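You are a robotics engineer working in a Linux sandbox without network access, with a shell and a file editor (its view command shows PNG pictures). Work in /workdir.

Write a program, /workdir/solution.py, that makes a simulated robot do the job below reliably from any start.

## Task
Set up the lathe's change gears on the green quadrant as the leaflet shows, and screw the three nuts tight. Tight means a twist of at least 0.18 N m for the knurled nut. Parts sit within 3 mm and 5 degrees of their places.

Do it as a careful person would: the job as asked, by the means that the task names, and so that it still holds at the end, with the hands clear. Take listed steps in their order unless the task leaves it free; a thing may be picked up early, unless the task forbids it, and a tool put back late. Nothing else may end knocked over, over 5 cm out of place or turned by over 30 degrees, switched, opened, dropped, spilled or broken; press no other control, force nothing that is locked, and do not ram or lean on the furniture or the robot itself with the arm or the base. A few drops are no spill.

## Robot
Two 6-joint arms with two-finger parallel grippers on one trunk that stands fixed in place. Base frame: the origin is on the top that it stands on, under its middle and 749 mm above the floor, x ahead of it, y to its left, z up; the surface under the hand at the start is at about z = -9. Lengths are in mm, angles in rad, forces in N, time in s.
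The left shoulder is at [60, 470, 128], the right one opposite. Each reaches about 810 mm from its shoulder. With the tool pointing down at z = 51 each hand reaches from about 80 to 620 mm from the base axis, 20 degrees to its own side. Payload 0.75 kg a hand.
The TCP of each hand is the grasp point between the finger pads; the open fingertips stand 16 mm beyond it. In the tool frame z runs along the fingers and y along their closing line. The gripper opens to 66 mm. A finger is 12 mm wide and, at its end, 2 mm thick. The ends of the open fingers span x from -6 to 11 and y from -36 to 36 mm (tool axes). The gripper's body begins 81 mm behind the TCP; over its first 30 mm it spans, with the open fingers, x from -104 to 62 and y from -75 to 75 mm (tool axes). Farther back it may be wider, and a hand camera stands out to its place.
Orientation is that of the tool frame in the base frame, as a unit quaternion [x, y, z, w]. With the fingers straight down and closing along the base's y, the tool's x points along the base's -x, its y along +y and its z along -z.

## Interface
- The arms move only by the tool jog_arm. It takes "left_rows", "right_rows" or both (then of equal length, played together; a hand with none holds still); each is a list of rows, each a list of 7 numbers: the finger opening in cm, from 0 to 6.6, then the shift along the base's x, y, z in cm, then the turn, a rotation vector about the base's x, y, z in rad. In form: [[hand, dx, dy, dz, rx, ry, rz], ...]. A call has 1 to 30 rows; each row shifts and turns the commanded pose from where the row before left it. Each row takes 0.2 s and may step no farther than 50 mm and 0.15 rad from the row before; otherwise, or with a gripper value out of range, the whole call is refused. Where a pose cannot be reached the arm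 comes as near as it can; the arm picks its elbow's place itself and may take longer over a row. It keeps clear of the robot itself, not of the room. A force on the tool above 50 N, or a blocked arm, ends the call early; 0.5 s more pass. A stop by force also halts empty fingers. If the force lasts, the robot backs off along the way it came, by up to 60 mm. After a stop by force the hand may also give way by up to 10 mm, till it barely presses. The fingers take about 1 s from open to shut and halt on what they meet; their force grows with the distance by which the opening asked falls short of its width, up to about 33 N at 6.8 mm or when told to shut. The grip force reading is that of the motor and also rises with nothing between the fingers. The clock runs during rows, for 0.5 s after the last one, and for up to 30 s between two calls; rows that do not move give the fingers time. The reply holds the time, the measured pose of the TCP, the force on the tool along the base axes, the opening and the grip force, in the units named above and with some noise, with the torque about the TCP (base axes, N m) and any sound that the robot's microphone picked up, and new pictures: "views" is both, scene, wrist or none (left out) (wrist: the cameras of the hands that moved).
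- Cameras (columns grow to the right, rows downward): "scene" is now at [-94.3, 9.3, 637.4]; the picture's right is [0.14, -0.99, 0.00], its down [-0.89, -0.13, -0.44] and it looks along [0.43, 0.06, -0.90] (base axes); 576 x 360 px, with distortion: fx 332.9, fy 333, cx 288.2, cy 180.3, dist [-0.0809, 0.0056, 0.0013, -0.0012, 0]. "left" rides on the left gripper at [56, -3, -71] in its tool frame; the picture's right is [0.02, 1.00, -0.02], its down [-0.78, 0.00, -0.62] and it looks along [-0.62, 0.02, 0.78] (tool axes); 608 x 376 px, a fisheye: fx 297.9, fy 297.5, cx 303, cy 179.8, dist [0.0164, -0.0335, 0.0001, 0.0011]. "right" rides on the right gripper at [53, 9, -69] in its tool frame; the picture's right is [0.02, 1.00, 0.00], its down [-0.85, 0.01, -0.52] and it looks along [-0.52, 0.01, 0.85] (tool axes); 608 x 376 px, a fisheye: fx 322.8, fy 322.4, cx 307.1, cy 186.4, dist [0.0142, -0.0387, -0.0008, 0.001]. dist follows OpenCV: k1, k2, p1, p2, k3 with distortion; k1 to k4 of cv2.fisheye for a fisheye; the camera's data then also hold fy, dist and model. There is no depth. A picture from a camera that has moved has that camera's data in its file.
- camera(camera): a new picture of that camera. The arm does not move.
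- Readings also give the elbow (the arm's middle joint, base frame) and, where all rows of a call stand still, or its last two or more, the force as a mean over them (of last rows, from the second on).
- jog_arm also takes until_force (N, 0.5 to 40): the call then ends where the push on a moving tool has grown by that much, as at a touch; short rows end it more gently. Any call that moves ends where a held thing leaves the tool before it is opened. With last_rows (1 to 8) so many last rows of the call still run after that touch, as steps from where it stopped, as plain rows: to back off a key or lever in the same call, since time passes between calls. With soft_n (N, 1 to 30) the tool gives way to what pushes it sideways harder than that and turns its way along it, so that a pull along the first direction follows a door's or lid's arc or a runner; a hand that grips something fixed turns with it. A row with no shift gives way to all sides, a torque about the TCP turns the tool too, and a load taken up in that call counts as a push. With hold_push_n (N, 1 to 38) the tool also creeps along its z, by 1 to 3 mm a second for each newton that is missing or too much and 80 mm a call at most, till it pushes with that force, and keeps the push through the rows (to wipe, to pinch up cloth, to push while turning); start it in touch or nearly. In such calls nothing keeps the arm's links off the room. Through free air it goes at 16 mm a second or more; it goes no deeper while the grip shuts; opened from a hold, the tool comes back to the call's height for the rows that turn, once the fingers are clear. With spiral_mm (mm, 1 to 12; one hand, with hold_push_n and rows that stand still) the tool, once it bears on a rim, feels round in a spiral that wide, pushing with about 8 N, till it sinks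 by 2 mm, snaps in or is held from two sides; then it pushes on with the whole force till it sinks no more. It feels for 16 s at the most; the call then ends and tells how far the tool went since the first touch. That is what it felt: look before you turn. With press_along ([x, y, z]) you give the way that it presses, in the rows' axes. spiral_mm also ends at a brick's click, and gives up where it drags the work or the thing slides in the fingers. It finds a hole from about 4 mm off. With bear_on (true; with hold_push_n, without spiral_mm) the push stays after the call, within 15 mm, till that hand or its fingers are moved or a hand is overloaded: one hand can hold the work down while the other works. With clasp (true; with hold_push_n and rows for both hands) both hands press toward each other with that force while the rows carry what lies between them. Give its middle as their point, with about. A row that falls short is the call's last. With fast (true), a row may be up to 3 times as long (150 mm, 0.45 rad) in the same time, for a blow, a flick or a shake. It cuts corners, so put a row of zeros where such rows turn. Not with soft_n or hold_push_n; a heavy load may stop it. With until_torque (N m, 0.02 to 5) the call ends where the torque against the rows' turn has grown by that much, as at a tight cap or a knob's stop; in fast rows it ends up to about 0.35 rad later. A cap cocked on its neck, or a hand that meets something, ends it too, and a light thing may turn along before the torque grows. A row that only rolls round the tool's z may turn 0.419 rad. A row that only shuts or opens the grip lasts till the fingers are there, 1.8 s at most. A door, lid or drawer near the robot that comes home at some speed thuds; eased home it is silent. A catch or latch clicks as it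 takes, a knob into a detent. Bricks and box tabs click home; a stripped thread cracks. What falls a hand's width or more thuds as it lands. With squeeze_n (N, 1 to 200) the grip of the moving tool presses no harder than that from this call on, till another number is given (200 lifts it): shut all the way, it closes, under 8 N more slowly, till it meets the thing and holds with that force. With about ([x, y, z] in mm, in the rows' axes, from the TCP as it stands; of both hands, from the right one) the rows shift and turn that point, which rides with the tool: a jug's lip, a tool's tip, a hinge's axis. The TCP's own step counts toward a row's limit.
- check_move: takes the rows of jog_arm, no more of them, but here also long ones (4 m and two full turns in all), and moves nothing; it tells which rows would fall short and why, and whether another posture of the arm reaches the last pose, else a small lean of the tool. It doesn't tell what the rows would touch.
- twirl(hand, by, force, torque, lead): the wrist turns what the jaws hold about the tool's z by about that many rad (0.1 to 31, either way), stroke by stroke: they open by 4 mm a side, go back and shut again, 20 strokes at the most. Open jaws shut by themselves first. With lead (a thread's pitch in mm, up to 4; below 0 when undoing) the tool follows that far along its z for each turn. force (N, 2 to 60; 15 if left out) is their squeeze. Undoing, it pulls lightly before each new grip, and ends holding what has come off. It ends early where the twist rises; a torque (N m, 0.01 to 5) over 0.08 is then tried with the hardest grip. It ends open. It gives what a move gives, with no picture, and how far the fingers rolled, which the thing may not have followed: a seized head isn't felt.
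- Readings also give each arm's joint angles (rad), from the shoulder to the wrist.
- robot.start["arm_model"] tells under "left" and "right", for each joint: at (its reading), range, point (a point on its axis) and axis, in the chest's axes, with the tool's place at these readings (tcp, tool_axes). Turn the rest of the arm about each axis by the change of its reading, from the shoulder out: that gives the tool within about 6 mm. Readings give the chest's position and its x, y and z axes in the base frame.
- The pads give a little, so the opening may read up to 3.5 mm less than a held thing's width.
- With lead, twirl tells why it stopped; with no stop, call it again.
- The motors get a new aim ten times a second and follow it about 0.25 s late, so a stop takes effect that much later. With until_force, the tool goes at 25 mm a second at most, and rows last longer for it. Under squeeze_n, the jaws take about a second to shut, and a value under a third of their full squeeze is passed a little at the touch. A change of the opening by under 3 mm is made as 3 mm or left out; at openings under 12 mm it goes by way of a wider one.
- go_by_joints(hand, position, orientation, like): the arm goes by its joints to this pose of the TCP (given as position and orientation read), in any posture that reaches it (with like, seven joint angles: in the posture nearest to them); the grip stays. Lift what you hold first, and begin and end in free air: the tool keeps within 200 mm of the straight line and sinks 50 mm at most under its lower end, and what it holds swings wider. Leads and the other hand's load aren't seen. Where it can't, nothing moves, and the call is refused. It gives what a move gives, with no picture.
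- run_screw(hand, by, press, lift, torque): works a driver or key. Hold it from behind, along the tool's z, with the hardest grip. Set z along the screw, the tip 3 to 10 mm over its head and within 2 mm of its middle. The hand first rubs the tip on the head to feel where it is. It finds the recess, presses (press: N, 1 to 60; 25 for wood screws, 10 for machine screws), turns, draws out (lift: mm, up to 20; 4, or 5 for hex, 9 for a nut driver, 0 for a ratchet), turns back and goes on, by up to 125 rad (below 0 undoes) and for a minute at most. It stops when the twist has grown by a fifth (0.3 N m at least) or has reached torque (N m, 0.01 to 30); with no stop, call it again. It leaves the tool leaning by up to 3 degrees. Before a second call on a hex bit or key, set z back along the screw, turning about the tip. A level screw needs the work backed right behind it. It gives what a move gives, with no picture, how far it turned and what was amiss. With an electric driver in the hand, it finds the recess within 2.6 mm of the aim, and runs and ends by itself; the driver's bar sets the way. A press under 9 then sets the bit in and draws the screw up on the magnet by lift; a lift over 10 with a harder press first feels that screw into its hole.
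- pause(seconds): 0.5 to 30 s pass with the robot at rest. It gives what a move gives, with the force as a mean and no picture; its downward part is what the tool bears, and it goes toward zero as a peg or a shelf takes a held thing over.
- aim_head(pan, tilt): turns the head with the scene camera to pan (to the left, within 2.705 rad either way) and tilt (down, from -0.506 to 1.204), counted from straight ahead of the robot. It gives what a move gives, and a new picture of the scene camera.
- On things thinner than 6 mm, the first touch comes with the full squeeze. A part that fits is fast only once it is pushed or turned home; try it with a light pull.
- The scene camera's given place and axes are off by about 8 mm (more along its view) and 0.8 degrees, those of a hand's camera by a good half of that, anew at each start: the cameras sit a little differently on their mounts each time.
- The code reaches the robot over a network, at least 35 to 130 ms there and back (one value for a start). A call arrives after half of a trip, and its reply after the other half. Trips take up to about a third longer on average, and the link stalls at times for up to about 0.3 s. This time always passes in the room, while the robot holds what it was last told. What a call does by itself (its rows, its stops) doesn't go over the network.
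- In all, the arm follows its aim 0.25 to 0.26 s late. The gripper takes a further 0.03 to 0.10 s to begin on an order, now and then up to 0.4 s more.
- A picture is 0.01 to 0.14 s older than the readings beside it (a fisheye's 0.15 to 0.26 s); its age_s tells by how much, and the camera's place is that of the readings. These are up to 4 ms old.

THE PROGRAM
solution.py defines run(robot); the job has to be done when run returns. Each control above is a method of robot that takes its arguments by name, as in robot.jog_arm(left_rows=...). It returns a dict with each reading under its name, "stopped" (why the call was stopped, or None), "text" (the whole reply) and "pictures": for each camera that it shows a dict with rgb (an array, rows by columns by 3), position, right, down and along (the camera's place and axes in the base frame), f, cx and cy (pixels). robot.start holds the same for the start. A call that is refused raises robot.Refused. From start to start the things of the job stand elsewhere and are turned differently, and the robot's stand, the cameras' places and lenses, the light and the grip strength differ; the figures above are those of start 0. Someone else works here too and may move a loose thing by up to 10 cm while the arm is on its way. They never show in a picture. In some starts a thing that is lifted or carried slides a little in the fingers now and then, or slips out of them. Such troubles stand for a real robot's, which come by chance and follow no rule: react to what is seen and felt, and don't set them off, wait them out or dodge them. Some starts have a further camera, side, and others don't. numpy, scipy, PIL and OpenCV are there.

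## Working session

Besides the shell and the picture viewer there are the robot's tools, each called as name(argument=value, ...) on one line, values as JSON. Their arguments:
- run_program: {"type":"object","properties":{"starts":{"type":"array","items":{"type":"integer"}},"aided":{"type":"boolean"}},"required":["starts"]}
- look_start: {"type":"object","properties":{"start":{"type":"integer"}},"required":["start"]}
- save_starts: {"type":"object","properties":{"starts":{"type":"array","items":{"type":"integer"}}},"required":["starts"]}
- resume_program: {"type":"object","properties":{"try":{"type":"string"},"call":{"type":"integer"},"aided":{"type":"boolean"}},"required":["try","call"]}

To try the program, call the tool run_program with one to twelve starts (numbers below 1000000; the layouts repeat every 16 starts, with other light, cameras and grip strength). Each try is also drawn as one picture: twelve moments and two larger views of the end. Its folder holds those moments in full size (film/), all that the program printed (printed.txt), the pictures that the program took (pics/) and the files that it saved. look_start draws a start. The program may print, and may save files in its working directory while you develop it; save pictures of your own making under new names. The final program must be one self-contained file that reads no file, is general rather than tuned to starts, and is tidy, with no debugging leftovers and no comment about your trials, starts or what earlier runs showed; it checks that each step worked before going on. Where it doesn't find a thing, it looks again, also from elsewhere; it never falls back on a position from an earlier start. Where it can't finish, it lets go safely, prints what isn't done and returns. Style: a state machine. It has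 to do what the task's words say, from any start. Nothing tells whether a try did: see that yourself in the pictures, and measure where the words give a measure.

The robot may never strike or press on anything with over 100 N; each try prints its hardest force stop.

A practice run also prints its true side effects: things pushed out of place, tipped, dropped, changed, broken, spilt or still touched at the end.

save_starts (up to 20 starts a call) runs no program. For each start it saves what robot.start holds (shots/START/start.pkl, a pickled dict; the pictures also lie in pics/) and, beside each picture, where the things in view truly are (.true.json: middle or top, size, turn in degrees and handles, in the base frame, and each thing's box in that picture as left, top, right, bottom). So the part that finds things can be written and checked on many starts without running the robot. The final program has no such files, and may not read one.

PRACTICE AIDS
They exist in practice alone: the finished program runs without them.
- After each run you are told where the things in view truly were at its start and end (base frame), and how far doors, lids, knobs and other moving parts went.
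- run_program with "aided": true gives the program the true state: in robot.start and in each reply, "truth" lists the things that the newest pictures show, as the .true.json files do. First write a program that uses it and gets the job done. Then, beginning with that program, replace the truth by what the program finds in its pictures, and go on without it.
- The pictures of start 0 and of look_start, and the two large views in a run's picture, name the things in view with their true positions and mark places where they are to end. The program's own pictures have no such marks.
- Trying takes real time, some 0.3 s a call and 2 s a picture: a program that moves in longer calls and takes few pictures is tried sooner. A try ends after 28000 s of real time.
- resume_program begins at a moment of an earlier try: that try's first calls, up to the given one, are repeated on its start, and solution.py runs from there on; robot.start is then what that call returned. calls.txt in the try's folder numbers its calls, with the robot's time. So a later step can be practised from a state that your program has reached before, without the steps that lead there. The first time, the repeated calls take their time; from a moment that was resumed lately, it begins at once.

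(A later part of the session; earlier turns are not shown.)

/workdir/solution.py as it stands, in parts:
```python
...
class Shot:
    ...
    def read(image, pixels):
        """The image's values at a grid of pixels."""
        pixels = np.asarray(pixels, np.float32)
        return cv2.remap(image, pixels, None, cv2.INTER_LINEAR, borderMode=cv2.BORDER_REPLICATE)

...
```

View /workdir/view/a.png

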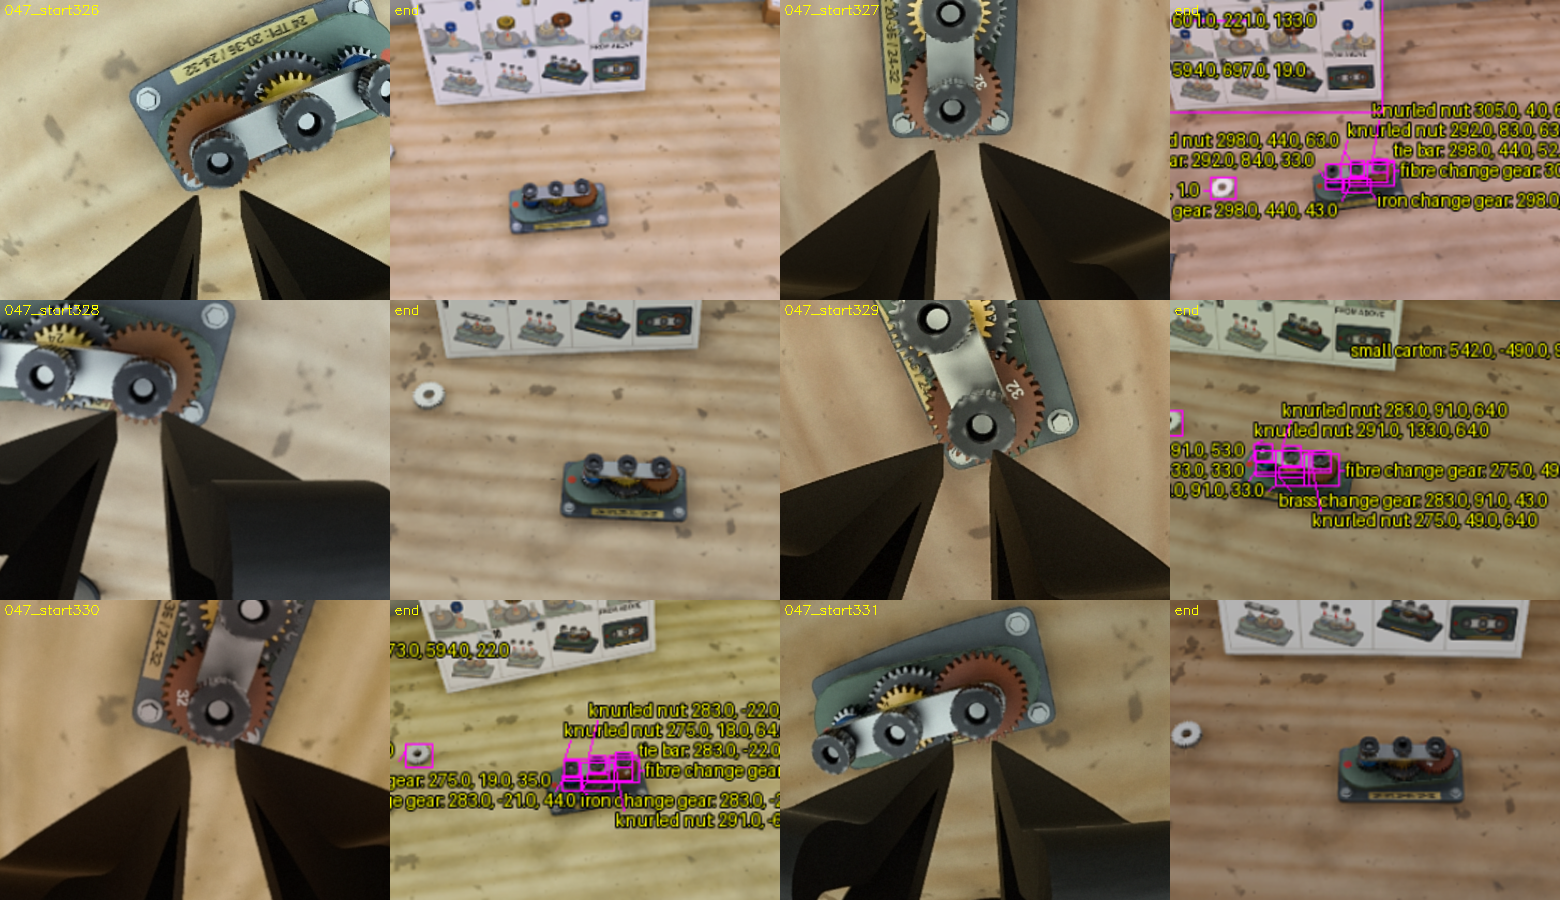

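View /workdir/view/b.png

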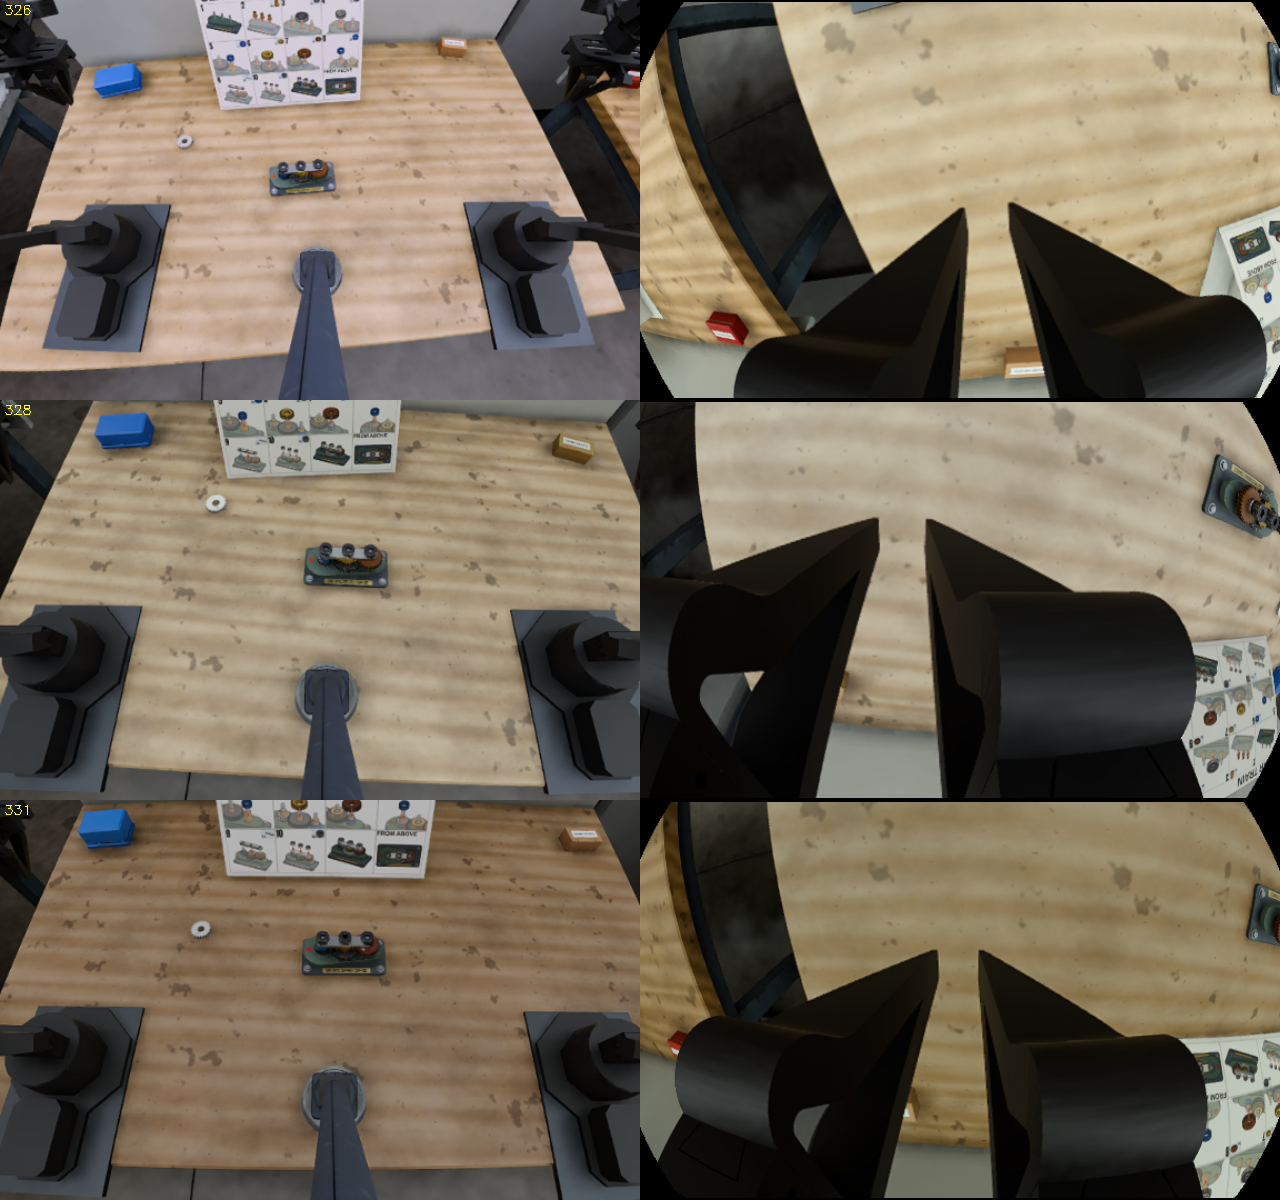

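```bash
cd /workdir && md5sum solution.py final_v2.py runs/046_start*/solution.py runs/047_start*/solution.py | awk '{print $1}' | sort | uniq -c
echo "--- imports / file access / aids"; grep -nE '^\s*(import|from) |open\(|pickle|truth|imwrite|imread|np\.load|#D' solution.py
echo "--- words about trials"; grep -niE 'start [0-9]|trial|earlier run|debug|TODO' solution.py
echo "--- unused definitions"; python3 - <<'E'
import ast,re
t=open('solution.py').read()
for n in ast.walk(ast.parse(t)):
    if isinstance(n,(ast.FunctionDef,ast.ClassDef)) and not n.name.startswith('__') and len(re.findall(r'\b'+n.name+r'\b',t))<2: print(n.name)
E
echo "--- printed"; for d in runs/046_start* runs/047_start*; do echo "$(basename $d): $(cut -c1-110 $d/printed.txt | tr '\n' '|')"; done; head -20 solution.py; tail -5 solution.py
```

```text
     14 f4ae589b2bd8c2e1d1c88bccd67e51be
--- imports / file access / aids
1:from enum import Enum
2:from functools import cached_property
3:from typing import NamedTuple
5:import cv2
6:import numpy as np
7:from scipy.ndimage import gaussian_filter1d, map_coordinates
8:from scipy.spatial.transform import Rotation
--- words about trials
--- unused definitions
--- printed
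046_start320: 
046_start321: Setback in approach: the collar is no longer there|Setback in grasp: the right arm was stopped: stopped in row 6 (right hand): the held thing left the tool; the |
046_start322: Setback in approach: no hand can get there|
046_start323: 
046_start324: 
046_start325: 
047_start326: Setback in approach: the steel gear is no longer there|
047_start327: Setback in approach: the bush is no longer there|
047_start328: 
047_start329: 
047_start330: Setback in set_down: the right arm was stopped: stopped in row 7 (right hand): the held thing left the tool; t|
047_start331: Setback in approach: the bush is no longer there|Setback in grasp: the right arm was stopped: stopped in row 11 (right hand): the held thing left the tool; the|
from enum import Enum
from functools import cached_property
from typing import NamedTuple

import cv2
import numpy as np
from scipy.ndimage import gaussian_filter1d, map_coordinates
from scipy.spatial.transform import Rotation

# ---------------------------------------------------------------- geometry

UP = np.array([0.0, 0.0, 1.0])
DOWN = np.diag([-1.0, 1.0, -1.0])


def rot(vector):
    return cv2.Rodrigues(np.asarray(vector, float))[0]


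def rotvec(matrix):
        self.park()


def run(robot):
    Job(robot).run()
```

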